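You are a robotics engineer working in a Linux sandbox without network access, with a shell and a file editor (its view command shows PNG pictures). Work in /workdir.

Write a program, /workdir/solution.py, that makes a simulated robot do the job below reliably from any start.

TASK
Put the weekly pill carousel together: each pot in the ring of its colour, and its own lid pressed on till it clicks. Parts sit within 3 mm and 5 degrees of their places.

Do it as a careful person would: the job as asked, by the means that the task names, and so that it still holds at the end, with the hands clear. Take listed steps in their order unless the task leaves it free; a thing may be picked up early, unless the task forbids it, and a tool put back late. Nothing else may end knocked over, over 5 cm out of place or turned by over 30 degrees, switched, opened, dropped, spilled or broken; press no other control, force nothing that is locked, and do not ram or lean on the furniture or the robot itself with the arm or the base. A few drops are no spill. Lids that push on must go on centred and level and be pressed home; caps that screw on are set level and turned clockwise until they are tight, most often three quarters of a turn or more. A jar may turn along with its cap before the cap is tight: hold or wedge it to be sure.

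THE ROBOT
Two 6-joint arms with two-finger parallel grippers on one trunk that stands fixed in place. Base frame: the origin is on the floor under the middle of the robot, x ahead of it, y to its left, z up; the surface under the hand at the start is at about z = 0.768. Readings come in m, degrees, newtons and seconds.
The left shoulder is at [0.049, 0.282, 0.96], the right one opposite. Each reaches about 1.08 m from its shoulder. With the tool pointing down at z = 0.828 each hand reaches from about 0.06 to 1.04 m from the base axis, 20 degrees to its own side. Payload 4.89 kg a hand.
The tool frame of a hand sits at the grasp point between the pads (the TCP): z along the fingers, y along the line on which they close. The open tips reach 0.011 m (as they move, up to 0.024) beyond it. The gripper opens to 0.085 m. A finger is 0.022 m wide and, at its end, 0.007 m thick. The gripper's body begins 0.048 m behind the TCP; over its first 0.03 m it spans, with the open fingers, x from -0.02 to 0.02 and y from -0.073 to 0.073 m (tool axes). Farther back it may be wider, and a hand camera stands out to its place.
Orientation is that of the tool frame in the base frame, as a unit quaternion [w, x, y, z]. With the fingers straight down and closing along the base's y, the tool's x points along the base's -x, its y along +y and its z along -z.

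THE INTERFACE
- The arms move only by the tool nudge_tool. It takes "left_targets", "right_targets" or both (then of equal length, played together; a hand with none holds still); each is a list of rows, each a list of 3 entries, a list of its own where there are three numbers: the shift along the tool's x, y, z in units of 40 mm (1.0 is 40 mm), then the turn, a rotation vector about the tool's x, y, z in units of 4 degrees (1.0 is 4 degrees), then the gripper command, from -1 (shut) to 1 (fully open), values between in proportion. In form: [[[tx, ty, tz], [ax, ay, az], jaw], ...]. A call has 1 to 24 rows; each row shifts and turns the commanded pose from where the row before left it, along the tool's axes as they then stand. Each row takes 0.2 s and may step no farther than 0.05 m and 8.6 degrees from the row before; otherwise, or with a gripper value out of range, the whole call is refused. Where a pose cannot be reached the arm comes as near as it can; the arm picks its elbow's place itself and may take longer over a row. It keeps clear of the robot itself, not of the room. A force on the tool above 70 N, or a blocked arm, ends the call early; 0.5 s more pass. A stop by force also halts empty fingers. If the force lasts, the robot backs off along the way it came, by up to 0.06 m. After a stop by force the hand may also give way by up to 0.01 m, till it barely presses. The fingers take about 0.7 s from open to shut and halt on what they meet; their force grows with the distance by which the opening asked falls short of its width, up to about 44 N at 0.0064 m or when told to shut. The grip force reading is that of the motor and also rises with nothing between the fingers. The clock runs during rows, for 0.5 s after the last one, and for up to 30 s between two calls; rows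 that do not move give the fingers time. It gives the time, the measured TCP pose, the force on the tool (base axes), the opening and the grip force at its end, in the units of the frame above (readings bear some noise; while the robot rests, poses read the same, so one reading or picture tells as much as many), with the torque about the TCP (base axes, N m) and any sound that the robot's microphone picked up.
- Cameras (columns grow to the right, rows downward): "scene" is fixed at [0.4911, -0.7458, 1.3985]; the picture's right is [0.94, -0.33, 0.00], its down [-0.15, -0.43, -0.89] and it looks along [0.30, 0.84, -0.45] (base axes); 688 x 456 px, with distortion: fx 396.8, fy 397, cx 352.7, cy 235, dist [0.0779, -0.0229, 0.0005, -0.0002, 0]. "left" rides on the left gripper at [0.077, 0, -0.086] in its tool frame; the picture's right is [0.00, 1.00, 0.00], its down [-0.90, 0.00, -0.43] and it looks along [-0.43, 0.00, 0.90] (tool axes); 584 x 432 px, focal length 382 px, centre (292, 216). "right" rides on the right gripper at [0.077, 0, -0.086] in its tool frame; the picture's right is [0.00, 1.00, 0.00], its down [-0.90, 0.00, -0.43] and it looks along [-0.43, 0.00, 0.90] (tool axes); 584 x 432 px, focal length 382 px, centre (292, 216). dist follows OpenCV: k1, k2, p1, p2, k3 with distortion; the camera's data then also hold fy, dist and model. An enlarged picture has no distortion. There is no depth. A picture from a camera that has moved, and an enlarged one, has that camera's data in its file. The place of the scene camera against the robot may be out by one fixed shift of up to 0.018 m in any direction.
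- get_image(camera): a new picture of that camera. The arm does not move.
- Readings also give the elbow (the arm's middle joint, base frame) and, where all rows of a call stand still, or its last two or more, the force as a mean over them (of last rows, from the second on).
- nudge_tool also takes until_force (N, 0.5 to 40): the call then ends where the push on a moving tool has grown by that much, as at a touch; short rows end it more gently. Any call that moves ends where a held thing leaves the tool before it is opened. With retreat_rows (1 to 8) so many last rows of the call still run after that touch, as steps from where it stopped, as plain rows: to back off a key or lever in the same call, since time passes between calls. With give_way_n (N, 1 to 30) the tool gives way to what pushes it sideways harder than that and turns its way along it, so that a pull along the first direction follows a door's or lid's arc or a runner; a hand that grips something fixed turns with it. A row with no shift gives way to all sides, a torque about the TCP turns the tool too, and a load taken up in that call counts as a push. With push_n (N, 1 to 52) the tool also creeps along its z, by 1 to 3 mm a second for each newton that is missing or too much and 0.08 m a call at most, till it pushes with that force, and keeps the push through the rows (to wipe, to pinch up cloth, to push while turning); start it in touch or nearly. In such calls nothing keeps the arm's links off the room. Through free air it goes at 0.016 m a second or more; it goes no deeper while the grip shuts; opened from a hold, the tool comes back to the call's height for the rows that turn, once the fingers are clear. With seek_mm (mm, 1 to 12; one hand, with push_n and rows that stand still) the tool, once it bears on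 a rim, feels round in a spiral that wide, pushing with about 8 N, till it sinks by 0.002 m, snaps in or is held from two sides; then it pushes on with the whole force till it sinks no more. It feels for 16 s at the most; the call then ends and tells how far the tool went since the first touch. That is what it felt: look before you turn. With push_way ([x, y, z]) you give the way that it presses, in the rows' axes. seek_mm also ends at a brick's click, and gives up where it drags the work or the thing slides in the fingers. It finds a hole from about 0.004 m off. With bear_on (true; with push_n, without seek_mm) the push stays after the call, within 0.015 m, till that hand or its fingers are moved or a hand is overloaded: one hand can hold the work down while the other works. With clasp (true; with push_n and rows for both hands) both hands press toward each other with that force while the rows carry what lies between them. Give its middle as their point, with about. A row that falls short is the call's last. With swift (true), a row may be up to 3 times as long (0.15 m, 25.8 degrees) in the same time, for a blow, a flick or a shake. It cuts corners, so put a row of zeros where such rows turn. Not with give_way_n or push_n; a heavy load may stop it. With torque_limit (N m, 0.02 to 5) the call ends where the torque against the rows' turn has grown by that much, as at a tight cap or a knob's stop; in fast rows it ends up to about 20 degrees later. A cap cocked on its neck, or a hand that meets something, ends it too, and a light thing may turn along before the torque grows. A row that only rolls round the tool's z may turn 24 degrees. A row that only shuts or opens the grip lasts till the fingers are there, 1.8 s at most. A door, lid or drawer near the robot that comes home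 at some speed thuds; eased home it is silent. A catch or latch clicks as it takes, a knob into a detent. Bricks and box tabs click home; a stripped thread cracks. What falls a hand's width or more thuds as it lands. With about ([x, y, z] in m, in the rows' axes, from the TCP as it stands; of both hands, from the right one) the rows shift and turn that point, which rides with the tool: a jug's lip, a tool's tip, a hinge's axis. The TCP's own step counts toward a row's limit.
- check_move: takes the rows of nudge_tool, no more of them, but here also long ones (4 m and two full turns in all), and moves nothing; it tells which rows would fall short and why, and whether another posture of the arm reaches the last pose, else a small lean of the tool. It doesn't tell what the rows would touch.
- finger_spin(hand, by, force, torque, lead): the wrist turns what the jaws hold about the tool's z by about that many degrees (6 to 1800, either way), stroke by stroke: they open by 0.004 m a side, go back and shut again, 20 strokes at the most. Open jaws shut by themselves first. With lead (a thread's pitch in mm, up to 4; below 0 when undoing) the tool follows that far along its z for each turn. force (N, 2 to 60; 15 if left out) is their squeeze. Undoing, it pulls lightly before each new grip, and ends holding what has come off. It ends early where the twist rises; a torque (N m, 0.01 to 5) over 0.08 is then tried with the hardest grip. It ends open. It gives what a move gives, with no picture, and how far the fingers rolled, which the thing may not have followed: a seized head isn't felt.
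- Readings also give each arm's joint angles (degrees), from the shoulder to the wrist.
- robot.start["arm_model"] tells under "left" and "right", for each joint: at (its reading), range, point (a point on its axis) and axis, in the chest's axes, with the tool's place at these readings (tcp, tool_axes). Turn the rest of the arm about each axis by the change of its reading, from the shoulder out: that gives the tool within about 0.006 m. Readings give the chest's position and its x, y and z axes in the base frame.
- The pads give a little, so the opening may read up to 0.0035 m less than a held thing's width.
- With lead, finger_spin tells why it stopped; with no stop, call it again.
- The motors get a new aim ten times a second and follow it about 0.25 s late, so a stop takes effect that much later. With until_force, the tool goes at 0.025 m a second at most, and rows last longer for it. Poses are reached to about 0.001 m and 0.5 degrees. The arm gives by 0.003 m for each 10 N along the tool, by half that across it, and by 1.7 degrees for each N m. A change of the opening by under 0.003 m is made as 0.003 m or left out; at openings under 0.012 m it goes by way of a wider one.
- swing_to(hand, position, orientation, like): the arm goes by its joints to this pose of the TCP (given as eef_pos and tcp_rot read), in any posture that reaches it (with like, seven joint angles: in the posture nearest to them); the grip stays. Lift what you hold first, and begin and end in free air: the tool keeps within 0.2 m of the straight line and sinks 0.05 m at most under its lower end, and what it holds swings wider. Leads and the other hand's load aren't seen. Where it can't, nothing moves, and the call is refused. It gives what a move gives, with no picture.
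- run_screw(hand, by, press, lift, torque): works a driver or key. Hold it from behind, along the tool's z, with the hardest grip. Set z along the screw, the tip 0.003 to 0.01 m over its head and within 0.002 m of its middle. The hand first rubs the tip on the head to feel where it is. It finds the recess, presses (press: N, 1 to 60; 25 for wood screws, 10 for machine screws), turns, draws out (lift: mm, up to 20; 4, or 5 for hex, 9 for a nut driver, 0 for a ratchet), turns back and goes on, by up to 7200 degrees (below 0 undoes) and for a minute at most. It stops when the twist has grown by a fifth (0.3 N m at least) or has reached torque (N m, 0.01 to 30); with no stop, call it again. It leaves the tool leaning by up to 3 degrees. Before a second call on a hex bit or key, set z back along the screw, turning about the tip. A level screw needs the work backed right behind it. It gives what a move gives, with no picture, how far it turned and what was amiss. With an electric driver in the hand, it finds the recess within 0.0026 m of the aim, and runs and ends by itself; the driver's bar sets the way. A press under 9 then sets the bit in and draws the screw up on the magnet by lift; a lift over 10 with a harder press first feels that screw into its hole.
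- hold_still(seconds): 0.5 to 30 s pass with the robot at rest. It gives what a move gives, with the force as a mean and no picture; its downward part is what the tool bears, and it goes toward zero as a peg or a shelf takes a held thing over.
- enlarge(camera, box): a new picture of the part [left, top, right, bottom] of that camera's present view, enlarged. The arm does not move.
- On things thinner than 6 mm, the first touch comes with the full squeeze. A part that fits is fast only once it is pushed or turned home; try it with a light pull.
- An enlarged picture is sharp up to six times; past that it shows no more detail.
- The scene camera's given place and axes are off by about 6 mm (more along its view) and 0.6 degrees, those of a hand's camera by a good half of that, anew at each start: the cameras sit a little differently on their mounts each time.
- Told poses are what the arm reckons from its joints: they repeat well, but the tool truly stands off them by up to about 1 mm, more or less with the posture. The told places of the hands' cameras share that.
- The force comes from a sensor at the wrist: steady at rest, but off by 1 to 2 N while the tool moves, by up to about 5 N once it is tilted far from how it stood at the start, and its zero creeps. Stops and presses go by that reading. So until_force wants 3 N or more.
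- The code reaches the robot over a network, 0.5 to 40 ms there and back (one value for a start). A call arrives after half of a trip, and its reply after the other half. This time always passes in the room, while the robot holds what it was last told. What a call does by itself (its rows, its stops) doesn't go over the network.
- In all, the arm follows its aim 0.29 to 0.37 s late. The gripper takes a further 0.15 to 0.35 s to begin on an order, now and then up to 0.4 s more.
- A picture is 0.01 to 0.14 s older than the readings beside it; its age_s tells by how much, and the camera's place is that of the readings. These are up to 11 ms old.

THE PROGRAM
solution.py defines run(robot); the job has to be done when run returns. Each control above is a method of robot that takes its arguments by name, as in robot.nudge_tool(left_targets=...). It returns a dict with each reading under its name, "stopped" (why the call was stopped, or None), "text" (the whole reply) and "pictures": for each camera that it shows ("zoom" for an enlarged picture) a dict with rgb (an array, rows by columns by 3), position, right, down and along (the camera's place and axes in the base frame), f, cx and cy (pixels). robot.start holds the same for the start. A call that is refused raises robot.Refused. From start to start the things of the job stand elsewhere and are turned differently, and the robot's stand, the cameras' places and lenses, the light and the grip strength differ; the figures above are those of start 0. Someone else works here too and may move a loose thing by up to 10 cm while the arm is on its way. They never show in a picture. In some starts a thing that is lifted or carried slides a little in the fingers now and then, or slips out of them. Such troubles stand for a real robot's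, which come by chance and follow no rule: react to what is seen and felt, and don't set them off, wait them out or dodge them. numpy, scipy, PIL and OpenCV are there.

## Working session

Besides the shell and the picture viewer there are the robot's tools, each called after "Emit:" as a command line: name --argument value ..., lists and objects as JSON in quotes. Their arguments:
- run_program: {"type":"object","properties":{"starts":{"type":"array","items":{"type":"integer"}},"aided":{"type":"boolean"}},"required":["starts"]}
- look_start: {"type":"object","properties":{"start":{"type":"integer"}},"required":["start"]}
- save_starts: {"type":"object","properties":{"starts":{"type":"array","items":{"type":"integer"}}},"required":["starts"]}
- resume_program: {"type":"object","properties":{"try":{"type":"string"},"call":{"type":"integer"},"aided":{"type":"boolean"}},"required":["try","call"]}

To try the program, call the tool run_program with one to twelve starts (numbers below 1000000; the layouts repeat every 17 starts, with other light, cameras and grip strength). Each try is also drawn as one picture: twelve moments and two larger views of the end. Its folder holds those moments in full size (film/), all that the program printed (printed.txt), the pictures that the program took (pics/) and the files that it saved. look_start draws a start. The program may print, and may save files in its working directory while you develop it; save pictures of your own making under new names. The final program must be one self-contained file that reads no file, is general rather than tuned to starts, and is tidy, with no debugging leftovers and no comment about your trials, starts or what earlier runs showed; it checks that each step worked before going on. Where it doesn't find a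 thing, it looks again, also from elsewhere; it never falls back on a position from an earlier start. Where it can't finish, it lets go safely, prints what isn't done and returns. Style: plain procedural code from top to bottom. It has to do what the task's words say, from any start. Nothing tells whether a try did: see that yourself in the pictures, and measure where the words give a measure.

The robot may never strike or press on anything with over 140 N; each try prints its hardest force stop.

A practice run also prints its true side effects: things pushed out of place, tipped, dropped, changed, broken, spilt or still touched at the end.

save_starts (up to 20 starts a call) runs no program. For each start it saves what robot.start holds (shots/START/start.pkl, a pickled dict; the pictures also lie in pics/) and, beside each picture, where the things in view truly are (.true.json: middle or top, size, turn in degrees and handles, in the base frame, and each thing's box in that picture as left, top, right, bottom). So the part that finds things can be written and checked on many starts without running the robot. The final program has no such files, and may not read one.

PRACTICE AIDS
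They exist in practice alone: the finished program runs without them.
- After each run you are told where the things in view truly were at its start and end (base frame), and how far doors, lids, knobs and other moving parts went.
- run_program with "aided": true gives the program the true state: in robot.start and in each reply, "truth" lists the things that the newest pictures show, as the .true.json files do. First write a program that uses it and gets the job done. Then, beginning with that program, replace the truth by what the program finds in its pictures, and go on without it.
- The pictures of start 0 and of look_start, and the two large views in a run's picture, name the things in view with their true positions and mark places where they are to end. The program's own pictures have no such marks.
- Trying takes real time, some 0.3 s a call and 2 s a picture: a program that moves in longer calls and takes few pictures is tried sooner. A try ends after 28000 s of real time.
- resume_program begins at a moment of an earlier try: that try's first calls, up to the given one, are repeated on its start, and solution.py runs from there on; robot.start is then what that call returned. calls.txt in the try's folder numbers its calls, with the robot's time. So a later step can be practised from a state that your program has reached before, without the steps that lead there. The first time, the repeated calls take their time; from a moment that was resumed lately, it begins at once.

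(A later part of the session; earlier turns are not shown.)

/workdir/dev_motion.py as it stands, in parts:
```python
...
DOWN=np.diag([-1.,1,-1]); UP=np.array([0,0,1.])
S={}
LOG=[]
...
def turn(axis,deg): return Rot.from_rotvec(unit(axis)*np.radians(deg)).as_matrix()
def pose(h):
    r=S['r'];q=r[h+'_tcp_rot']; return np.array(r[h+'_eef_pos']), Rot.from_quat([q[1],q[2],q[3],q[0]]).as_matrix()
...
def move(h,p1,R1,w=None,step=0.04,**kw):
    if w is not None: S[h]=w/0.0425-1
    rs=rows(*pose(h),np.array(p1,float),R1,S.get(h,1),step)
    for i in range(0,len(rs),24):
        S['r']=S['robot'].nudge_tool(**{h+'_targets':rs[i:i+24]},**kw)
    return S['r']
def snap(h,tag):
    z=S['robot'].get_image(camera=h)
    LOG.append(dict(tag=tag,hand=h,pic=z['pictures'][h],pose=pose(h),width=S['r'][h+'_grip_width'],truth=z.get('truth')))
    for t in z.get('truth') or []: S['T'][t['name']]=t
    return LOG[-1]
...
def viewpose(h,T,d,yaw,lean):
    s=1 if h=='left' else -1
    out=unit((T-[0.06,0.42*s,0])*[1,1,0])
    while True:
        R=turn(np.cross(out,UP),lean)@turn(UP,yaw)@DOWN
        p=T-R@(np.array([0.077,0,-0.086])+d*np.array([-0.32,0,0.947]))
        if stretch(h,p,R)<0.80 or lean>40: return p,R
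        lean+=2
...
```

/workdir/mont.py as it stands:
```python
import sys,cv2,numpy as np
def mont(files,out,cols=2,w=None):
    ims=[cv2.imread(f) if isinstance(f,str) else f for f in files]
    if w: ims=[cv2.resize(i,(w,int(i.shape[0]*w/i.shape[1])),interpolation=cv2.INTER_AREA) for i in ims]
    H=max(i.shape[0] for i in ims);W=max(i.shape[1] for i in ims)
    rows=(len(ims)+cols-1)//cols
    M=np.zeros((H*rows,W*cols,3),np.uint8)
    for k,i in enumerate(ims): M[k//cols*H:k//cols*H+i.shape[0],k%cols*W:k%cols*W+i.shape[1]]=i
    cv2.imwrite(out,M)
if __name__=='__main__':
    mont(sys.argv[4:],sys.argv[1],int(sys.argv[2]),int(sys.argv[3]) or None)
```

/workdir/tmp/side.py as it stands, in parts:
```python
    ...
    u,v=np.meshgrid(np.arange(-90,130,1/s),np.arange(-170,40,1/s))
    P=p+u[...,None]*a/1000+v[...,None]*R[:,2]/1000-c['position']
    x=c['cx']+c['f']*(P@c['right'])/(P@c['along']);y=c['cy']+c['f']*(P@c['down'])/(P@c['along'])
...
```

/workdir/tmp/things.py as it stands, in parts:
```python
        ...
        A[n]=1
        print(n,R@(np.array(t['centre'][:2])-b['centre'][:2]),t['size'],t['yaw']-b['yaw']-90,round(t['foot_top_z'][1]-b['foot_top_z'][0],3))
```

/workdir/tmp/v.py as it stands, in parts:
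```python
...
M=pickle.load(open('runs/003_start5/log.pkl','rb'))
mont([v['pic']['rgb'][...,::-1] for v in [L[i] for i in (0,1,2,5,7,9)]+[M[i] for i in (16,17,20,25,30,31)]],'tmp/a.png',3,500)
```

```bash
cd /workdir; cat > dev_vis.py <<'EOF'
import numpy as np, cv2
from scipy.spatial.transform import Rotation as Rot
from scipy.optimize import least_squares
UP=np.array([0,0,1.])
def unit(v): return np.asarray(v,float)/np.linalg.norm(v)
def spin(v): return Rot.from_rotvec(v).as_matrix()
COLOURS={'red':(-10,12,0.45),'orange':(14,41,0.48),'yellow':(42,70,0.42),'green':(105,150,0.28),'blue':(203,235,0.40),'purple':(252,288,0.36),'pink':(296,349,0.13)}
NAMES=list(COLOURS)
G=dict(pitch=0.058,ro=0.022,ri=0.019,rh=0.014,pr=0.018,ph=0.036,pi=0.015,lr=0.021,lh=0.0105)
def gains(rgbs):
    f=np.concatenate([r[::4,::4].reshape(-1,3) for r in rgbs])/255
    v=f.max(1);f=f[(f.min(1)>0.65*v)&(v>0.3)&(v<0.98)]
    warm=f[:,0]/f[:,2]
    g=np.median(f[(warm>np.percentile(warm,40))&(warm<np.percentile(warm,80))],0)
    return (g.mean()/g).astype('f4')
def make_view(pic,gain,mount=np.zeros(6)):
    rgb=cv2.GaussianBlur(pic['rgb'].astype('f4')/255*gain,(0,0),0.7)
    h,s,v=cv2.split(cv2.cvtColor(rgb,cv2.COLOR_RGB2HSV))
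    label=np.full(h.shape,255,'u1')
    for k,(lo,hi,sat) in enumerate(COLOURS.values()):
        label[((h-lo)%360<hi-lo)&(s>sat)&(s*v>0.06)]=k
    A=Rot.from_matrix(np.c_[pic['right'],pic['down'],pic['along']]).as_matrix()
    return dict(rgb=rgb,label=label,eye=pic['position']+A@mount[:3],axes=A@spin(mount[3:]),f=pic['f'],mid=np.array([pic['cx'],pic['cy']])-0.5)
def project(v,P):
    q=(P-v['eye'])@v['axes']
    return v['mid']+v['f']*q[...,:2]/np.maximum(q[...,2:],1e-3)
def rays(v,uv):
    q=(np.asarray(uv)-v['mid'])/v['f']
    return q@v['axes'][:,:2].T+v['axes'][:,2]
def on_level(v,uv,z):
    d=rays(v,uv); return v['eye']+d*(z-v['eye'][2])/d[...,2:]
def slot(k):
    a=-2*np.pi*k/7
    return G['pitch']*np.array([np.cos(a),np.sin(a),0])
def ring(k): return dict(k=k,kind='ring',at=slot(k)+UP*G['rh']/2,r=G['ro'],h=G['rh'],bore=G['ri'])
def pot(k,at=np.zeros(3)): return dict(k=k,kind='pot',at=at,r=G['pr'],h=G['ph'],bore=G['pi'])
def lid(k,at=np.zeros(3)): return dict(k=k,kind='lid',at=at,r=G['lr'],h=G['lh'],bore=0)
def entry(eye,d,s,grow=0):
    e=eye-s['at']
    a=(d[:,:2]**2).sum(1)+1e-12;b=d[:,:2]@e[:2]
    disc=b*b-a*(e[:2]@e[:2]-(s['r']+grow)**2)
    root=np.sqrt(np.maximum(disc,0))
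    caps=(np.array([[-1],[1]])*(s['h']/2+grow)-e[2])/(d[:,2]+1e-12)
    near=np.maximum((-b-root)/a,caps.min(0));far=np.minimum((-b+root)/a,caps.max(0))
    return np.where((disc>0)&(near<far),near,np.inf)
ANG=np.linspace(0,2*np.pi,72,endpoint=False)
RAD=np.c_[np.cos(ANG),np.sin(ANG),0*ANG];TAN=np.cross(UP,RAD)
def outline(eye,s):
    e=eye-s['at'];out=[]
    facing=RAD@e>s['r']
    for end in (1,-1):
        keep=facing!=(end*e[2]>s['h']/2)
        out.append((s['r']*RAD[keep]+end*s['h']/2*UP,TAN[keep],RAD[keep]+end*UP,0))
        P=s['bore']*RAD+end*s['h']/2*UP
        if s['kind']=='ring':
            other=P+(P-e)*(-end*s['h']/(P[:,2:]-e[2]))
            keep=np.hypot(other[:,0],other[:,1])<s['bore']-0.0005
            out.append((P[keep],TAN[keep],-RAD[keep],0))
        if s['kind']=='pot' and end==1 and e[2]>0.3*np.linalg.norm(e):
            out.append((P,TAN,-RAD,1))
    if np.hypot(e[0],e[1])>s['r']:
        n=int(s['h']*np.hypot(e[0],e[1])/np.linalg.norm(e)/0.0017)
        for side in (1,-1):
            a=np.arctan2(e[1],e[0])+side*np.arccos(s['r']/np.hypot(e[0],e[1]))
            u=np.tile([np.cos(a),np.sin(a),0],(n,1))
            out.append((s['r']*u+np.outer(np.linspace(-.45,.45,n),s['h']*UP),np.tile(UP,(n,1)),u,0))
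    P,T,O=(np.vstack([o[i] for o in out]) for i in range(3))
    N=np.cross(P-e,T);N*=(np.sign((N*O).sum(1))/np.linalg.norm(N,axis=1))[:,None]
    return P+s['at'],N,np.concatenate([np.full(len(o[0]),bool(o[3])) for o in out])
def sample(img,uv,n,t,how=cv2.INTER_LINEAR):
    m=(uv[:,None]+t[...,None]*n[:,None]).astype('f4')
    return cv2.remap(img,m[...,0],m[...,1],how,borderMode=cv2.BORDER_REPLICATE)
def edges(v,solids,c,R,reach):
    eye=R.T@(v['eye']-c);L=[]
    for s in solids:
        P,N,rim=outline(eye,s);keep=np.ones(len(P),bool)
        for o in solids:
            if o is not s:
                t=entry(eye,P-eye,o,0.0008)
                keep&=np.where(rim|(o['k']!=s['k']),t>1,np.isinf(t))
        L.append((P[keep],N[keep],rim[keep],np.full(keep.sum(),s['k'])))
    P,N,rim,k=(np.concatenate(x) for x in zip(*L))
    P=c+P@R.T;N=N@R.T
    uv=project(v,P);q=N@v['axes'];size=np.hypot(q[:,0],q[:,1]);n=q[:,:2]/size[:,None]
    scale=v['f']/((P-v['eye'])@v['axes'][:,2])/size
    t=np.arange(-reach-3,reach+4.)
    own=sample(v['label'],uv,n,t[None],cv2.INTER_NEAREST)==k[:,None]
    step=own[:,:-3]&own[:,1:-2]&~own[:,2:-1]&~own[:,3:]
    lum=np.log(sample(v['rgb'],uv,n,t[None]).sum(2)+0.05)
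    drop=(lum[:,:-3]-lum[:,3:])*own[:,:-3]
    step=np.where(rim[:,None],(drop>0.08)&(drop>=drop.max(1,keepdims=True)),step)
    at=np.where(step,t[1:-2]+0.5,1e3);at=at[np.arange(len(P)),np.abs(at).argmin(1)]
    ok=(at<1e3)&(uv>5).all(1)&(uv<np.array(v['label'].shape[::-1])-6).all(1)
    at[~ok]=0
    t=np.arange(-4,4.1,0.5)
    prof=sample(v['rgb'],uv,n,at[:,None]+t)**G.get('gamma',1)
    inner,outer=prof[:,:4].mean(1),prof[:,-4:].mean(1)
    way=inner-outer
    if G.get('chroma',0):
        way2=inner-outer*((inner*outer).sum(1)/((outer*outer).sum(1)+1e-6))[:,None]
        way=np.where(rim[:,None],way,way2)
    slope=-np.diff(np.einsum('ntc,nc->nt',prof,way),axis=1)
    w=np.maximum(slope-0.5*slope.max(1,keepdims=True),0)+1e-12
    at=at+w@(t[1:]-0.25)/w.sum(1)
    return P,N*scale[:,None],at,ok,rim
def fit(views,solids,c0,R0,sigma,reaches=(14,10,6,4,2,2),F=np.eye(3),full=False):
    x=np.zeros(6);sigma=np.array(sigma,float)
    for reach in reaches:
        c,R=c0+F@x[:3],spin(F@x[3:])@R0
        P,N,at,ok,rim=(np.concatenate(e) for e in zip(*[edges(v,solids,c,R,reach) for v in views]))
        J=np.c_[N@F,np.cross(P-c,N)@F];dx=np.zeros(6)
        for _ in range(6):
            miss=at-J@dx
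            w=ok/(1+(miss/(reach/3))**2)**2/4
            dx=np.linalg.solve(J.T@(J*w[:,None])+np.diag(sigma**-2),J.T@(w*at)-x/sigma**2)
        x+=dx
    miss=at-J@dx
    res=c0+F@x[:3],spin(F@x[3:])@R0,np.mean(ok&(np.abs(miss)<1))
    return res+(miss,ok,rim,P) if full else res
def blobs(v,k,least=40):
    m=cv2.morphologyEx((v['label']==k).astype('u1'),cv2.MORPH_OPEN,np.ones((2,2),'u1'))
    out=[]
    for c in cv2.findContours(m,cv2.RETR_EXTERNAL,cv2.CHAIN_APPROX_NONE)[0]:
        M=cv2.moments(cv2.convexHull(c))
        if M['m00']>least: out.append((np.array([M['m10'],M['m01']])/M['m00'],M['m00']))
    return out
def guess_base(v,z):
    spots=[(k,on_level(v,uv,z+0.007)) for k in range(7) for uv,a in blobs(v,k,150)]
    K=np.array([k for k,_ in spots]);X=np.array([p for _,p in spots]);Sl=np.array([slot(k) for k in K])
    best=(0,None,None)
    for i in range(len(K)):
        for j in range(i):
            a,b=Sl[i]-Sl[j],X[i]-X[j]
            if K[i]==K[j] or abs(np.linalg.norm(a)-np.linalg.norm(b))>0.015: continue
            R=spin(UP*(np.arctan2(b[1],b[0])-np.arctan2(a[1],a[0])))
            c=(X[i]+X[j]-R@(Sl[i]+Sl[j]))/2
            near=np.exp(-(np.linalg.norm(c+Sl@R.T-X,axis=1)/0.012)**2)
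            sc=sum(near[K==k].max() for k in set(K))
            if sc>best[0]: best=(sc,c-0.007*UP,R)
    return best
def draw(v,solids,c,R,z=2):
    im=cv2.resize((np.clip(v['rgb'][...,::-1],0,1)*255).astype('u1'),None,fx=z,fy=z,interpolation=cv2.INTER_CUBIC)
    P,N,at,ok,rim=edges(v,solids,c,R,2)
    for p,a,o in zip(project(v,P),at,ok):
        cv2.circle(im,tuple(np.round((p+.5)*z-.5).astype(int).tolist()),1,(255,255,0) if o and abs(a)<1 else (0,0,0),-1)
    return im
EOF
cat > tmp/geo.py <<'EOF'
import sys,pickle,time;sys.path.insert(0,'.')
from dev_vis import *
np.set_printoptions(precision=2,suppress=True,linewidth=200)
G['chroma']=int(sys.argv[1]);G['gamma']=float(sys.argv[2])
G0=dict(G)
def geofit(v,mk,keys,c,R):
    # linearised joint fit of pose and shape
    for it in range(3):
        c,R,q=fit([v],mk(),c,R,[.02]*3+[.2]*3,(3,2))
        P,N,at,ok,rim=edges(v,mk(),c,R,2)
        L=(P-c)@R;Sl=np.array([slot(k) for k in range(7)]);k=np.linalg.norm(L[:,None,:2]-Sl[None,:,:2],axis=2).argmin(1)
        u=(L-Sl[k])*[1,1,0];r=np.linalg.norm(u,axis=1);u/=r[:,None];Nl=N@R
        J=np.c_[N,np.cross(P-c,N),(Nl*u).sum(1)*(r>0.0205),(Nl*u).sum(1)*(r<0.0205),Nl[:,2]*L[:,2]/G['rh']]
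        dx=np.zeros(9)
        for _ in range(5):
            w=ok/(1+((at-J@dx)/.6)**2)**2
            dx=np.linalg.solve(J.T@(J*w[:,None]),J.T@(w*at))
        for kk,d in zip(keys,dx[6:]): G[kk]+=d
    return c,R,q,np.median(np.abs(at-J@dx)[ok])
for s in (1,5,12,13,16):
    L=pickle.load(open(f'runs/003_start{s}/log.pkl','rb'))
    for h in ('left','right'):
        g=gains([l['pic']['rgb'] for l in L if l['hand']==h and l['tag']=='survey'])
        out=[]
        for l in L:
            if l['hand']==h and l['tag']=='base':
                G.update(G0)
                v=make_view(l['pic'],g);sc,c,R=guess_base(v,0.78)
                mk=lambda:[ring(k) for k in range(7)]
                c,R,q=fit([v],mk(),c,R,[.02]*3+[.05,.05,.2])
                c,R,q,m=geofit(v,mk,['ro','ri','rh'],c,R)
                t=[t for t in l['truth'] if 'base' in t['name']][0]
                out.append([sc,q,m,G['ro']*1e3,G['ri']*1e3,G['rh']*1e3,*(c-t['centre'])*1e3])
        print(s,h[0],np.mean(out,0),np.std(out,0)[3:])
EOF
python3 tmp/geo.py 0 1; python3 tmp/geo.py 1 1;python3 tmp/geo.py 0 2.2
```

```text
1 l [ 6.93  0.79  0.34 21.84 18.9  12.24  0.52  0.41 -3.76] [0.07 0.21 0.17 0.65 0.92 0.21]
1 r [ 6.93  0.79  0.35 21.85 18.83 11.99 -0.1  -3.97 -2.89] [0.08 0.29 0.35 2.16 1.05 0.74]
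5 l [  6.77   0.8    0.32  21.82  18.81  12.24   5.5    0.37 -10.47] [0.03 0.18 0.18 2.39 3.34 1.23]
5 r [ 6.79  0.76  0.33 21.82 18.83 11.86 -6.59 -1.97  1.26] [0.1  0.12 0.33 2.58 4.3  1.71]
12 l [ 6.83  0.75  0.31 21.87 18.8  12.03 -4.89  2.61 -7.8 ] [0.06 0.33 0.49 2.32 3.61 1.3 ]
12 r [ 6.78  0.78  0.31 21.84 18.78 11.96 -3.1   2.68  0.1 ] [0.05 0.22 0.07 1.54 1.7  0.62]
13 l [ 5.93  0.78  0.3  21.82 18.78 11.9  -1.28  2.13  2.78] [0.07 0.2  0.08 1.53 1.06 0.82]
13 r [ 6.62  0.8   0.33 21.85 18.87 12.33  1.27 -4.13 -3.39] [0.07 0.23 0.25 2.65 1.49 0.37]
16 l [ 6.98  0.76  0.39 21.95 19.01 12.18  1.75 -0.53 -6.28] [0.1  0.11 0.23 0.84 0.9  0.51]
16 r [ 6.78  0.77  0.31 21.86 18.8  12.13 -2.74 -1.67 -0.75] [0.05 0.24 0.2  1.19 1.79 0.9 ]
1 l [ 6.93  0.79  0.25 21.87 19.21 12.35  0.52  0.4  -3.77] [0.14 0.14 0.19 0.66 0.95 0.28]
1 r [ 6.93  0.79  0.24 21.86 19.27 12.44 -0.13 -3.98 -3.12] [0.07 0.05 0.07 2.14 1.05 0.52]
5 l [  6.77   0.83   0.22  21.87  19.18  12.6    5.46   0.38 -10.75] [0.07 0.12 0.21 2.32 3.37 1.52]
5 r [ 6.79  0.79  0.29 21.83 19.19 12.1  -6.66 -1.99  1.4 ] [0.09 0.09 0.16 2.62 4.29 1.54]
12 l [ 6.83  0.79  0.24 21.87 19.22 12.47 -4.94  2.61 -7.97] [0.08 0.11 0.15 2.29 3.6  0.95]
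12 r [ 6.78  0.81  0.25 21.85 19.18 12.37 -3.18  2.65  0.02] [0.07 0.14 0.23 1.62 1.68 0.33]
13 l [ 5.93  0.83  0.26 21.83 19.11 12.18 -1.35  2.13  2.79] [0.11 0.16 0.21 1.57 1.04 0.61]
13 r [ 6.62  0.82  0.23 21.88 19.12 12.56  1.26 -4.14 -3.46] [0.07 0.13 0.15 2.65 1.5  0.32]
16 l [ 6.98  0.79  0.22 21.85 19.29 12.58  1.7  -0.52 -6.27] [0.08 0.1  0.09 0.78 0.9  0.55]
16 r [ 6.78  0.79  0.24 21.87 19.21 12.58 -2.8  -1.71 -0.97] [0.09 0.1  0.21 1.23 1.78 0.59]
1 l [ 6.93  0.76  0.36 21.88 19.01 13.06  0.41  0.39 -4.26] [0.04 0.1  0.3  0.66 0.95 0.31]
1 r [ 6.93  0.78  0.35 21.89 19.07 12.87 -0.2  -3.95 -3.4 ] [0.08 0.09 0.21 2.19 1.08 0.49]
5 l [  6.77   0.79   0.34  21.83  18.88  12.9    5.34   0.37 -10.94] [0.04 0.2  0.3  2.33 3.36 1.44]
5 r [ 6.79  0.74  0.35 21.88 18.96 12.91 -6.76 -2.01  0.67] [0.07 0.12 0.21 2.62 4.31 1.57]
12 l [ 6.83  0.75  0.34 21.89 18.94 12.84 -5.05  2.59 -8.27] [0.06 0.18 0.21 2.31 3.59 1.05]
12 r [ 6.78  0.76  0.35 21.89 18.92 12.77 -3.28  2.65 -0.36] [0.08 0.15 0.22 1.58 1.69 0.46]
13 l [ 5.93  0.76  0.31 21.88 18.84 12.64 -1.41  2.1   2.31] [0.04 0.24 0.28 1.54 1.05 0.75]
13 r [ 6.62  0.78  0.39 21.85 18.99 13.1   1.12 -4.2  -3.81] [0.03 0.11 0.22 2.66 1.45 0.13]
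16 l [ 6.98  0.75  0.34 21.95 19.07 12.83  1.6  -0.54 -6.57] [0.04 0.07 0.11 0.79 0.89 0.58]
16 r [ 6.78  0.75  0.35 21.87 18.87 12.73 -2.91 -1.69 -1.04] [0.02 0.2  0.28 1.25 1.8  0.71]
```

```bash
cd /workdir; cat > tmp/geo2.py <<'EOF'
import sys,pickle,time;sys.path.insert(0,'.')
from dev_vis import *
from mont import mont
G.update(chroma=1,ro=0.0219,ri=0.0191,rh=0.0125)
ims=[]
for s,i in ((1,8),(5,24)):
    L=pickle.load(open(f'runs/003_start{s}/log.pkl','rb'));l=L[i];h=l['hand']
    g=gains([l['pic']['rgb'] for l in L if l['hand']==h and l['tag']=='survey'])
    v=make_view(l['pic'],g);sc,c,R=guess_base(v,0.78);so=[ring(k) for k in range(7)]
    t=time.time();c,R,q=fit([v],so,c,R,[.02]*3+[.05,.05,.2]);print(time.time()-t)
    z=5;im=cv2.resize(l['pic']['rgb'][...,::-1],None,fx=z,fy=z,interpolation=cv2.INTER_NEAREST)
    P,N,at,ok,rim=edges(v,so,c,R,2);n=(N@v['axes'])[:,:2];n/=np.linalg.norm(n,axis=1)[:,None]
    for p,a,o,nn in zip(project(v,P),at,ok,n):
        f=lambda p:tuple(np.round((p+.5)*z-.5).astype(int).tolist())
        cv2.circle(im,f(p),1,(255,255,0) if o else (0,0,0),-1)
        if o: cv2.line(im,f(p),f(p+nn*a*5),(255,255,255))
    u=project(v,c).astype(int)*z
    ims.append(im[max(0,u[1]-700):u[1]+100,u[0]-100:u[0]+800][:,:750])
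mont(ims,'tmp/a.png',2)
EOF
python3 tmp/geo2.py
```

```text
0.030504703521728516
0.03228640556335449
```

View /workdir/tmp/a.png

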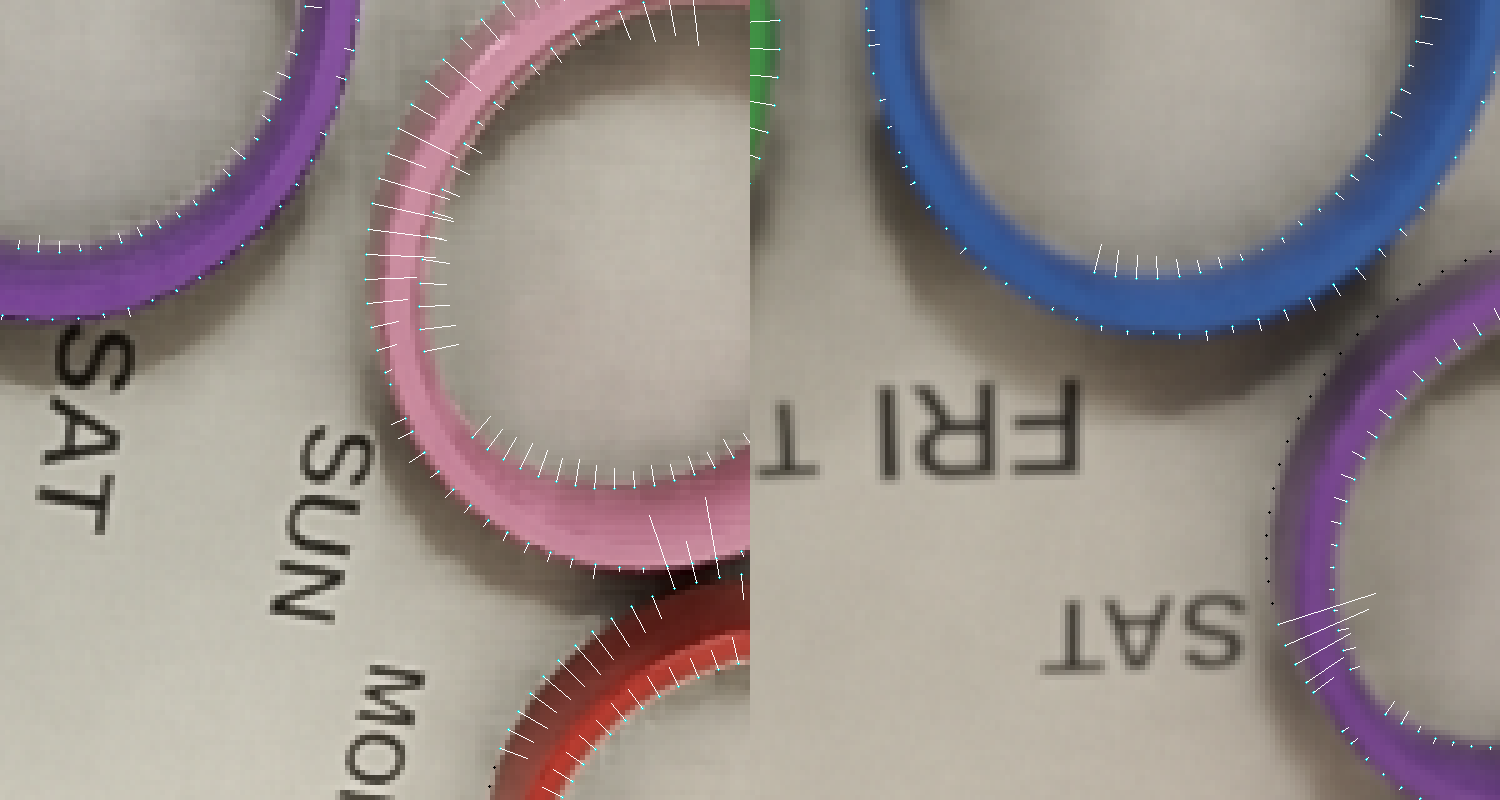

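```bash
cd /workdir; python3 - <<'EOF'
s=open('dev_vis.py').read()
a=s.index("    prof=sample(v['rgb'],uv,n,at[:,None]+t)");b=s.index("    w=np.maximum(slope")
s=s[:a]+'''    prof=sample(v['rgb'],uv,n,at[:,None]+t)**G.get('gamma',1)
    mode=G.get('chroma',0)
    if mode==2: prof=np.where(rim[:,None,None],prof,prof/(prof.sum(2,keepdims=True)+0.1))
    inner,outer=prof[:,:4].mean(1),prof[:,-4:].mean(1)
    way=inner-outer
    if mode in (1,4):
        way2=inner-outer*((inner*outer).sum(1)/((outer*outer).sum(1)+1e-6))[:,None]
        if mode==4: way2=way2+G.get('mix',0.15)*way
        way=np.where(rim[:,None],way,way2)
    slope=-np.diff(np.einsum('ntc,nc->nt',prof,way),axis=1)
    if mode==3: slope=np.linalg.norm(np.diff(prof,axis=1),axis=2)*np.exp(-((t[1:]-.25)/4)**2)
'''+s[b:]
s+='''
def hand_eye(obs,usef=False):
    def res(x):
        out=[]
        for eye,A,c,R in obs:
            A2=A@spin(x[3:6]); Rb=spin(x[9:12])@obs[0][1]@obs[0][3]
            out+=[(eye+A@x[:3]+A2@(c*[1,1,1+x[12]])-x[6:9])/0.0003,Rot.from_matrix(A2@R@Rb.T).as_rotvec()/0.004]
        return np.concatenate(out+[x[:3]/0.005,x[3:6]/0.01,Rb[:2,2]/0.02,x[12:]/(0.05 if usef else 1e-6)])
    r=least_squares(res,np.zeros(13),x_scale=0.001)
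    return r.x,r.fun[:6*len(obs)].reshape(-1,6)
'''
open('dev_vis.py','w').write(s)
EOF
for a in "2 1" "3 1" "4 1" "4 2"; do echo $a; python3 tmp/geo.py $a | cut -c1-48 | sed -n '1p;4p;6p;9p'; done
cat > tmp/he.py <<'EOF'
import sys,pickle,time;sys.path.insert(0,'.')
from dev_vis import *
np.set_printoptions(precision=2,suppress=True,linewidth=200)
G.update(chroma=4,ro=0.0219,ri=0.019,rh=0.0124)
CAL={}
for s in (1,5,12,13,16):
    L=pickle.load(open(f'runs/003_start{s}/log.pkl','rb'))
    for h in ('left','right'):
        g=gains([l['pic']['rgb'] for l in L if l['hand']==h and l['tag']=='survey'])
        obs=[];rel=[]
        for l in L:
            if l['hand']==h: rel.append(l['pose'][1].T@(l['pic']['position']-l['pose'][0]))
            if l['hand']==h and l['tag']=='base':
                v=make_view(l['pic'],g);sc,c,R=guess_base(v,0.78)
                c,R,q=fit([v],[ring(k) for k in range(7)],c,R,[.02]*3+[.05,.05,.2])
                obs.append((v['eye'],v['axes'],v['axes'].T@(c-v['eye']),v['axes'].T@R))
                t=[t for t in l['truth'] if 'base' in t['name']][0]
        for uf in (0,1):
            x,r=hand_eye(obs,uf)
            print(s,h[0],x[:3]*1e3,np.degrees(x[3:6]),'f%',round(x[12]*100,2),'base',(x[6:9]-t['centre'])*1e3,'rms',r[:,:3].std(0)*.3,np.degrees(r[:,3:].std(0)*.004),np.std(rel,0)*1e3 if uf else '')
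EOF
python3 tmp/he.py
```

```text
2 1
1 l [ 6.93  0.79  0.32 21.91 19.1  11.34  0.6   
5 r [ 6.79  0.78  0.38 21.75 18.95 10.88 -6.57 -
12 r [ 6.78  0.81  0.35 21.76 18.95 11.25 -3.09 
16 l [ 6.98  0.78  0.34 21.81 19.15 11.6   1.72 
3 1
1 l [ 6.93  0.77  0.33 21.85 18.99 12.32  0.51  
5 r [ 6.79  0.76  0.34 21.81 18.86 11.72 -6.56 -
12 r [ 6.78  0.79  0.3  21.83 18.81 11.89 -3.1  
16 l [ 6.98  0.77  0.38 21.96 18.98 11.99  1.79 
4 1
1 l [ 6.93  0.78  0.27 21.9  19.13 12.54  0.52  
5 r [ 6.79  0.78  0.28 21.85 19.08 12.26 -6.65 -
12 r [ 6.78  0.8   0.26 21.88 19.07 12.45 -3.18 
16 l [ 6.98  0.78  0.24 21.92 19.23 12.66  1.71 
4 2
1 l [ 6.93  0.76  0.27 21.92 19.1  13.27  0.39  
5 r [ 6.79  0.74  0.25 21.9  19.13 13.25 -6.79 -
12 r [ 6.78  0.77  0.27 21.92 19.08 13.13 -3.3  
16 l [ 6.98  0.78  0.26 21.93 19.17 13.14  1.59 
1 l [-0.31 -0.52 -1.04] [ 0.16 -0.23  0.12] f% -0.0 base [-0.68 -0.46 -3.43] rms [0.07 0.11 0.2 ] [0.05 0.03 0.03] 
1 l [-0.33 -0.67  0.53] [ 0.16 -0.23  0.12] f% -0.64 base [-0.69 -0.46 -3.73] rms [0.09 0.1  0.14] [0.05 0.03 0.03] [0.16 0.21 0.18]
1 r [ 3.45  1.16 -0.73] [ 0.01  0.17 -0.04] f% -0.0 base [ 0.08 -0.97 -1.43] rms [0.17 0.05 0.25] [0.03 0.05 0.04] 
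1 r [3.48 0.91 1.51] [ 0.01  0.15 -0.02] f% -0.89 base [ 0.14 -0.92 -1.89] rms [0.09 0.04 0.2 ] [0.03 0.05 0.04] [0.21 0.14 0.25]
5 l [ -1.74   0.07 -10.97] [ 0.35  0.25 -0.09] f% -0.0 base [ 0.09  0.17 -1.8 ] rms [0.11 0.08 0.04] [0.03 0.05 0.02] 
5 l [-1.76 -0.04 -9.71] [ 0.36  0.27 -0.1 ] f% -0.5 base [ 0.07  0.19 -2.01] rms [0.08 0.08 0.12] [0.03 0.05 0.02] [0.13 0.22 0.13]
5 r [3.01 5.15 6.25] [-0.12 -0.03  0.13] f% -0.0 base [-0.31  0.45 -1.48] rms [0.04 0.05 0.09] [0.03 0.12 0.03] 
5 r [3.02 5.13 6.38] [-0.12 -0.03  0.13] f% -0.05 base [-0.31  0.45 -1.51] rms [0.05 0.05 0.08] [0.03 0.12 0.03] [0.16 0.16 0.12]
12 l [-2.62  6.87 -2.18] [-0.37 -0.2   0.04] f% -0.0 base [-0.68  0.52 -1.62] rms [0.14 0.12 0.18] [0.03 0.07 0.02] 
12 l [-2.66  6.63  0.23] [-0.36 -0.18  0.02] f% -0.98 base [-0.69  0.5  -2.11] rms [0.09 0.12 0.04] [0.03 0.06 0.02] [0.13 0.19 0.18]
12 r [-2.1   2.33  4.43] [ 0.34 -0.03 -0.09] f% -0.0 base [-0.53  1.02 -3.23] rms [0.04 0.03 0.18] [0.05 0.06 0.02] 
12 r [-2.09  2.25  5.17] [ 0.34 -0.03 -0.09] f% -0.3 base [-0.54  1.02 -3.37] rms [0.05 0.04 0.15] [0.05 0.06 0.02] [0.2  0.21 0.17]
13 l [-1.96 -0.48  4.35] [ 0.13 -0.18  0.1 ] f% -0.0 base [-0.19 -0.1  -1.52] rms [0.07 0.08 0.23] [0.06 0.02 0.02] 
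13 l [-1.97 -0.56  5.22] [ 0.14 -0.17  0.1 ] f% -0.37 base [-0.21 -0.1  -1.68] rms [0.08 0.07 0.2 ] [0.06 0.03 0.02] [0.14 0.2  0.22]
13 r [ 3.83 -0.94 -1.79] [0.04 0.25 0.12] f% -0.0 base [-0.28 -0.39 -2.12] rms [0.07 0.07 0.13] [0.04 0.05 0.02] 
13 r [ 3.84 -1.01 -1.1 ] [0.04 0.24 0.12] f% -0.28 base [-0.3  -0.39 -2.24] rms [0.09 0.06 0.11] [0.04 0.05 0.02] [0.13 0.08 0.14]
16 l [-1.07  1.52 -3.64] [0.42 0.03 0.24] f% -0.0 base [-0.45 -0.72 -3.13] rms [0.09 0.05 0.13] [0.06 0.04 0.01] 
16 l [-1.08  1.42 -2.64] [0.41 0.04 0.24] f% -0.41 base [-0.43 -0.74 -3.3 ] rms [0.11 0.05 0.09] [0.06 0.04 0.01] [0.12 0.19 0.19]
16 r [1.09 1.84 4.25] [0.09 0.06 0.  ] f% -0.0 base [ 0.13 -0.49 -3.44] rms [0.06 0.04 0.13] [0.02 0.06 0.03] 
16 r [1.09 1.79 4.73] [0.09 0.06 0.01] f% -0.2 base [ 0.12 -0.49 -3.54] rms [0.04 0.04 0.11] [0.02 0.06 0.03] [0.18 0.19 0.15]
```

```bash
cd /workdir; sed -i "s/^G=dict(.*/G=dict(chroma=4,pitch=0.058,ro=0.0219,ri=0.019,rh=0.0124,pr=0.018,ph=0.036,pi=0.015,lr=0.021,lh=0.0105)/" dev_vis.py; cat > tmp/parts.py <<'EOF'
import sys,pickle,time;sys.path.insert(0,'.')
from dev_vis import *
from mont import mont
np.set_printoptions(precision=2,suppress=True,linewidth=200)
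O={'pot':[],'lid':[]};ims=[];G0=dict(G);SC=[]
for s in (1,5,12,13,16):
    L=pickle.load(open(f'runs/003_start{s}/log.pkl','rb'))
    for h in ('left','right'):
        g=gains([l['pic']['rgb'] for l in L if l['hand']==h and l['tag']=='survey'])
        obs=[];far=[]
        for l in L:
            if l['hand']==h and l['tag'] in('base','survey'):
                v=make_view(l['pic'],g);sc,c,R=guess_base(v,0.78)
                if sc<4.5: continue
                c,R,q=fit([v],[ring(k) for k in range(7)],c,R,[.02]*3+[.05,.05,.2])
                (obs if l['tag']=='base' else far).append((v['eye'],v['axes'],v['axes'].T@(c-v['eye']),v['axes'].T@R))
                if l['tag']=='base': tb=[t for t in l['truth'] if 'base' in t['name']][0]
        x,r=hand_eye(obs)
        for eye,A,c,R in far: SC.append(np.linalg.norm(x[6:9]-eye-A@x[:3])/np.linalg.norm(c)-1)
        floor=x[8]+0.0124-0.02
        for l in L:
            if l['hand']==h and 'pot' in l['tag']:
                G.update(G0)
                t=[t for t in l['truth'] if t['name']==l['tag']][0];k=NAMES.index(l['tag'].split()[0]);kind=l['tag'][-3:]
                mk=lambda:[(pot if kind=='pot' else lid)(k)]
                v=make_view(l['pic'],g,x[:6])
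                c,R,q=fit([v],mk(),np.array(t['centre']),np.eye(3),[.01]*3+[.2,.2,.001])
                e=(c-t['centre'])*1e3;tilt=np.degrees(np.arccos(R[2,2]))
                if t['tilt']: print(s,l['tag'],e,t['tilt'],round(tilt,1),round(q,2));continue
                if s==1 and kind=='lid' or (s==13 and k in(0,6)):
                    u=(project(v,c)*4).astype(int);ims.append(draw(v,mk(),c,R,4)[u[1]-200:u[1]+200,u[0]-200:u[0]+200])
                if abs(t['foot_top_z'][0]-tb['foot_top_z'][0])>0.002: continue
                ez=(c[2]-mk()[0]['h']/2-floor)*1e3;ax=np.degrees(R[:2,2])
                keys=['pr','ph','pi'] if kind=='pot' else ['lr','lh','pi']
                R=np.eye(3)
                for it in range(4):
                    c[2]=floor+G[keys[1]]/2
                    c,_,_=fit([v],mk(),c,R,[.01,.01,1e-6,1e-6,1e-6,1e-6],(4,2))
                    P,N,at,ok,rim=edges(v,mk(),c,R,3);u=(P-c)*[1,1,0];u/=np.linalg.norm(u,axis=1)[:,None]
                    J=np.c_[N[:,:2],(N*u).sum(1)*~rim,N[:,2]*(P[:,2]-floor)/G[keys[1]],(N*u).sum(1)*rim];dx=np.zeros(5)
                    for _ in range(5):
                        w=ok/(1+((at-J@dx)/1)**2)**2;dx=np.linalg.solve(J.T@(J*w[:,None])+np.eye(5),J.T@(w*at))
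                    for kk,d in zip(keys,dx[2:]): G[kk]+=d
                O[kind].append([*e[:2],ez,*ax,q]+[G[k]*1e3 for k in keys])
for k in O: print(k,np.mean(O[k],0),np.std(O[k],0))
print(np.mean(SC)*100,np.std(SC)*100)
mont(ims[:8],'tmp/a.png',4)
EOF
python3 tmp/parts.py
```

```text
1 yellow pill pot [ 0.2  -0.72 -1.07] 20 19.2 0.99
1 green pill pot [-0.85 -0.77 -0.81] 12 12.4 1.0
1 red pot lid [ 0.03 -0.65  0.22] 15 16.7 1.0
5 green pill pot [0.22 0.07 0.92] 16 13.9 1.0
5 blue pill pot [ 1.73 -0.54 -1.81] 13 11.9 0.99
5 red pot lid [ 0.36  0.45 -1.52] 12 7.0 0.99
12 yellow pill pot [0.78 0.27 0.28] 17 16.0 0.99
13 pink pill pot [ 0.16  0.78 -0.63] 13 12.8 1.0
16 red pill pot [ 2.06 -1.05 -1.62] 15 13.9 0.92
pot [ 0.64 -0.11 -0.5  -0.7   0.06  0.95 17.9  35.27 15.16] [0.61 0.56 0.47 0.22 0.12 0.04 0.07 0.26 0.04]
lid [ 0.27 -0.07 -0.49 -0.08  0.22  0.97 21.29  8.43 15.  ] [0.46 0.75 0.42 2.44 0.74 0.03 0.13 0.98 0.  ]
-0.4163114492824786 0.2767636868736563
```

View /workdir/tmp/a.png

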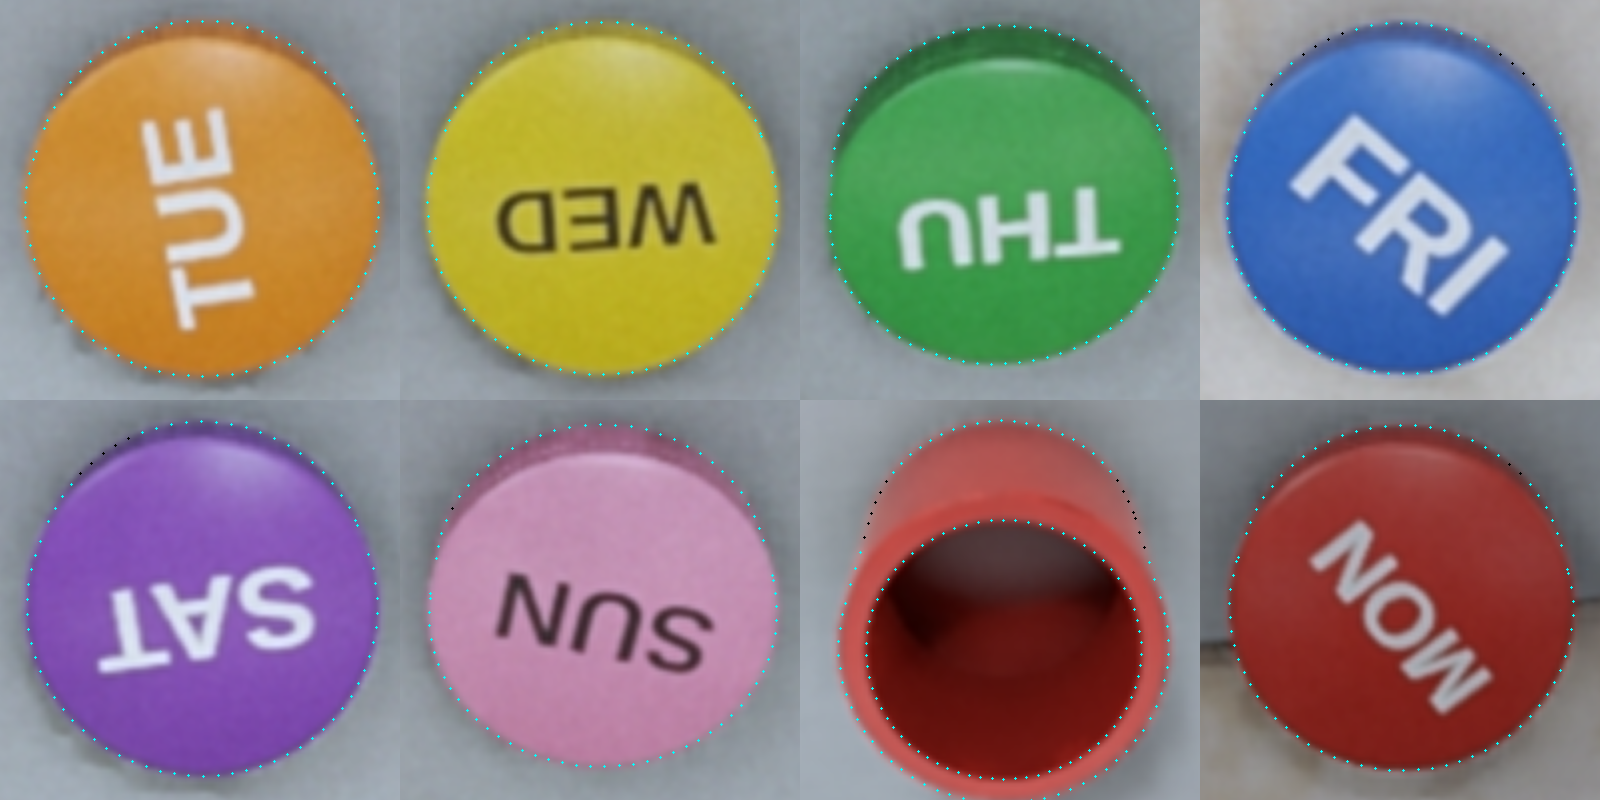

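```bash
cd /workdir; sed -i "s/^G=dict(.*/G=dict(chroma=4,pitch=0.0578,ro=0.0218,ri=0.01895,rh=0.0123,pr=0.0179,ph=0.0354,pi=0.01515,lr=0.0212,lh=0.0095)/" dev_vis.py; cat dev_motion.py dev_vis.py > solution.py; cat >> solution.py <<'EOF'
np.set_printoptions(precision=2,suppress=True,linewidth=200)
F=open('dbg.txt','w')
def say(*a): print(*a,file=F,flush=True)
def tip(w): return np.sqrt(0.05715**2-(w/2-0.0052)**2)-0.0326
def look(h,tag):
    l=snap(h,tag); return make_view(l['pic'],S[h+'g'],S.get(h+'m',np.zeros(6)))
def raw(h,rs,**kw):
    S['r']=S['robot'].nudge_tool(**{h+'_targets':rs},**kw)
def grip(h,w):
    S[h]=w/0.0425-1; raw(h,[[[0,0,0],[0,0,0],S[h]]]*2)
def by(h,d,**kw):
    n=int(np.ceil(np.linalg.norm(d)/0.004))
    raw(h,[[(pose(h)[1].T@d/0.04/n).tolist(),[0,0,0],S[h]]]*n,**kw)
def short(h):
    r=S['r'];ex=[l for l in r['text'].split('\n') if not l.startswith(('left_','right_','chest','time')) and 'joints allow' not in l]
    return f"{pose(h)[0]*1e3} F{r[h+'_force']} w{r[h+'_grip_width']} g{r[h+'_finger_force']} {r['stopped']} {ex}"
def run(robot):
    S.update(robot=robot,r=robot.start,T={t['name']:t for t in robot.start['truth']})
    T=S['T']
    park={'left':[0.5,0.42,1.0],'right':[0.5,-0.45,1.0]}
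    for h in park: move(h,park[h],DOWN);S[h+'g']=gains([robot.start['pictures'][h]['rgb']])
    b=np.array(T['pill carousel base']['centre']);rings=[ring(k) for k in range(7)]
    for h in ('right','left'):
        obs=[]
        for d,yaw,lean in ((0.22,0,0),(0.2,60,0),(0.2,-60,0),(0.24,0,28),(0.17,0,0)):
            move(h,*viewpose(h,b,d,yaw,lean));v=look(h,'base');sc,c,R=guess_base(v,0.78)
            c,R,q=fit([v],rings,c,R,[.02]*3+[.05,.05,.2])
            obs.append((v['eye'],v['axes'],v['axes'].T@(c-v['eye']),v['axes'].T@R))
        x,r=hand_eye(obs);S[h+'m']=x[:6];B=x[6:9],R
    for h,kind in (('left','pot'),('right','lid')):
      for k in (0,3,6):
        name=NAMES[k]+(' pill pot' if kind=='pot' else ' pot lid');so=[(pot if kind=='pot' else lid)(k)];D=2*so[0]['r'];H=so[0]['h']
        c=np.array(T[name]['centre'])
        move(h,c+[0,0,0.09],DOWN,0.06);v=look(h,name)
        c,R,q=fit([v],so,np.array(T[name]['centre']),np.eye(3),[.01]*3+[.001]*3)
        say('==',name,c*1e3,T[name]['centre'],q)
        if kind=='pot': move(h,c+[0,0,H/2-0.014+tip(D)],DOWN)
        else:
            grip(h,0.05);move(h,c+[0,0,0.003+tip(0.05)],DOWN);by(h,[0,0,-0.015],until_force=4);say('touch',short(h),'tip z',(pose(h)[0][2]-tip(0.05))*1e3)
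            move(h,c+[0,0,-0.003+tip(D)],DOWN)
        say(short(h));grip(h,0);say('grip',short(h))
        move(h,pose(h)[0]+[0,0,0.07],DOWN)
        if kind=='lid' and k==0:
            move(h,[0.55,-0.1,1.0],turn([1,0,0],75)@DOWN)
            move('left',[0.58,0.06,0.98],turn([1,0,0],-75)@DOWN);look('left','under');look(h,'tilted')
            move('left',park['left'],DOWN);move(h,[0.65,-0.1,0.9],DOWN)
        goal=B[0]+B[1]@slot(k)+UP*(0.018 if kind=='pot' else 0.036)
        out=B[1]@slot(k);yaw=(np.degrees(np.arctan2(out[1],out[0])))%180-90;Rt=turn(UP,yaw)@DOWN
        move(h,goal+[0,0,0.075 if kind=='pot' else 0.05]-0.03*Rt[:,0],Rt);v=look(h,'held '+name);p,Rt2=pose(h)
        c0=p+Rt2[:,2]*(tip(D)+(0.004 if kind=='pot' else -0.003))
        c,R,q=fit([v],so,c0,np.eye(3),[.005]*3+[.1,.1,.001])
        say('held',Rt2.T@(c-p)*1e3,np.degrees(Rt2.T@R[:,2])[:2],q,c*1e3,T[name]['centre'],T[name]['tilt'])
        cb,Rb,q=fit([v],rings,*B,[.01]*3+[.01,.01,.1]);say('base',cb*1e3,B[0]*1e3,np.degrees(Rb[:2,2]),q)
        goal=cb+Rb@slot(k)+UP*0.018
        if kind=='lid':
            g2,_,q=fit([v],[pot(k)],goal,np.eye(3),[.002,.002,.0003,.001,.001,.001],(4,3,2));say('pot',(g2-goal)*1e3,q);goal=g2+UP*0.018
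        aim=p+goal-c+UP*(0.017 if kind=='pot' else 0.010)
        move(h,aim+UP*.02,Rt2);move(h,aim,Rt2)
        for i in range(3):
            e=aim-pose(h)[0];say('err',e*1e3);by(h,e+1e-9)
        look(h,'above')
        by(h,[0,0,-0.022],until_force=4);say('down',short(h),'vs goal',(pose(h)[0]-p+c-goal)*1e3)
        if kind=='lid':
            if k==0:
                for i in range(14):
                    by(h,[0,0,-0.0012]);say(short(h))
                    if S['r'][h+'_force'][2]>45: break
            if k==3:
                raw(h,[[[0,0,0],[0,0,0],S[h]]]*10,push_n=45);say('push',short(h))
            if k==6:
                grip(h,0.05);by(h,[0,0,0.02]);look(h,'loose');say(T[name]);grip(h,0)
                by(h,[0,0,-0.02],until_force=4);say(short(h))
                by(h,[0,0,-0.02],until_force=40);say(short(h));by(h,[0,0,0.02])
        look(h,'in')
        grip(h,D+0.01);say('open',short(h));move(h,pose(h)[0]+[0,0,0.06],Rt);look(h,'after');say(T[name],T['pill carousel base'])
      move(h,park[h],DOWN)
    pickle.dump((LOG,{k:S[k] for k in('leftm','rightm','leftg','rightg')}),open('log.pkl','wb'))
EOF
```

```text
(no output)
```

Emit:
run_program --starts '[6]' --aided true

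```text
start 6: the program crashed; ended at 34 s after 32 calls; force stops 0; side effects: week pot red is still touched; picture: runs/004_start6/film.png
truly, at the start (base frame, m): pill carousel base middle [0.796, -0.051, 0.788], turned -87.0 degrees; red pill pot middle [0.716, 0.155, 0.796], turned -87.0 degrees; orange pill pot middle [0.859, 0.092, 0.796], turned -87.0 degrees; yellow pill pot middle [0.848, 0.243, 0.796], turned -168.0 degrees; green pill pot middle [0.69, 0.094, 0.796], turned -82.0 degrees; blue pill pot middle [0.856, 0.162, 0.796], turned -87.0 degrees; purple pill pot middle [0.789, 0.089, 0.796], turned -87.0 degrees; pink pill pot middle [0.786, 0.159, 0.796], turned -87.0 degrees; red pot lid middle [0.876, -0.257, 0.783], turned -87.0 degrees; orange pot lid middle [0.699, -0.355, 0.782], turned 166.0 degrees; yellow pot lid middle [0.873, -0.326, 0.783], turned -51.0 degrees; green pot lid middle [0.873, -0.187, 0.783], turned -87.0 degrees; blue pot lid middle [0.702, -0.279, 0.783], turned -142.0 degrees; purple pot lid middle [0.767, -0.342, 0.783], turned 97.0 degrees; pink pot lid middle [0.79, -0.264, 0.783], turned -25.0 degrees; tablet middle [0.683, -0.478, 0.778], turned 3.0 degrees
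truly, at the end (base frame, m): pill carousel base middle [0.796, -0.051, 0.788], turned -87.0 degrees; red pill pot middle [0.792, 0.026, 0.858], turned -136.0 degrees; orange pill pot middle [0.859, 0.092, 0.796], turned -87.0 degrees; yellow pill pot middle [0.848, 0.243, 0.796], turned -168.0 degrees; green pill pot middle [0.69, 0.094, 0.796], turned -82.0 degrees; blue pill pot middle [0.856, 0.162, 0.796], turned -87.0 degrees; purple pill pot middle [0.789, 0.089, 0.796], turned -87.0 degrees; pink pill pot middle [0.786, 0.159, 0.796], turned -87.0 degrees; orange pot lid middle [0.699, -0.355, 0.782], turned 166.0 degrees; green pot lid middle [0.873, -0.187, 0.783], turned -87.0 degrees; purple pot lid middle [0.767, -0.342, 0.783], turned 97.0 degrees; carousel work board middle [0.796, -0.051, 0.775], turned -87.0 degrees; ultraviolet sanitiser start button middle [0.947, 0.03, 0.83], slid to -0.0 (shut 0.0, open 0.003); hearing aid dryer middle [1.016, -0.136, 0.799], turned -87.0 degrees; hearing aid dryer lid middle [1.033, -0.135, 0.833], turned to -0.0 degrees (shut 0.0, open 105.0); ultraviolet sanitiser middle [0.994, 0.123, 0.799], turned -87.0 degrees
truly, parts that move: ultraviolet sanitiser start button slides from 0 (shut) to 3 (open) mm: -0 at the start, -0 to -0 on the way, -0 at the end; hearing aid dryer start button slides from 0 (shut) to 3 (open) mm: -0 at the start, -0 to -0 on the way, -0 at the end; hearing aid dryer lid turns from 0 (shut) to 105 (open) degrees: -0 at the start, -0 to -0 on the way, -0 at the end
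Traceback (most recent call last):
  File "solution.py", line 265, in run
    e=aim-pose(h)[0];say('err',e*1e3);by(h,e+1e-9)
                                      ~~^^^^^^^^^^
  File "solution.py", line 218, in by
    raw(h,[[(pose(h)[1].T@d/0.04/n).tolist(),[0,0,0],S[h]]]*n,**kw)
    ~~~^^^^^^^^^^^^^^^^^^^^^^^^^^^^^^^^^^^^^^^^^^^^^^^^^^^^^^^^^^^^
  File "solution.py", line 213, in raw
    S['r']=S['robot'].nudge_tool(**{h+'_targets':rs},**kw)
           ~~~~~~~~~~~~~~~~~~~~~^^^^^^^^^^^^^^^^^^^^^^^^^^
Refused: the rows must be a list of 1 to 24 entries
```

```bash
cd /workdir; cut -c1-330 runs/004*/dbg.txt
```

```text
== red pill pot [715.62 154.61 795.28] [0.716, 0.155, 0.796] 0.88125
[715.1 154.9 823.2] F[-0.3, -0.2, 0.2] w0.0605 g0.0 None []
grip [715.3 155.  822.8] F[-0.4, -0.1, 1.0] w0.0361 g41.6 None []
held [-1.16 -1.26 27.28] [0.24 0.07] 0.7469879518072289 [791.93  24.37 857.36] [0.793, 0.026, 0.857] 2
base [794.38 -50.63 785.49] [794.26 -51.58 786.03] [ 0.01 -0.13] 0.44671689989235736
err [ 60.37 -72.12 -36.98]
```

```bash
cd /workdir; sed -i "s/S\[h+'m'\]=x\[:6\];B=x\[6:9\],R/S[h+'m']=x[:6];B=x[6:9],R;move(h,park[h],DOWN)/" solution.py
```

```text
(no output)
```

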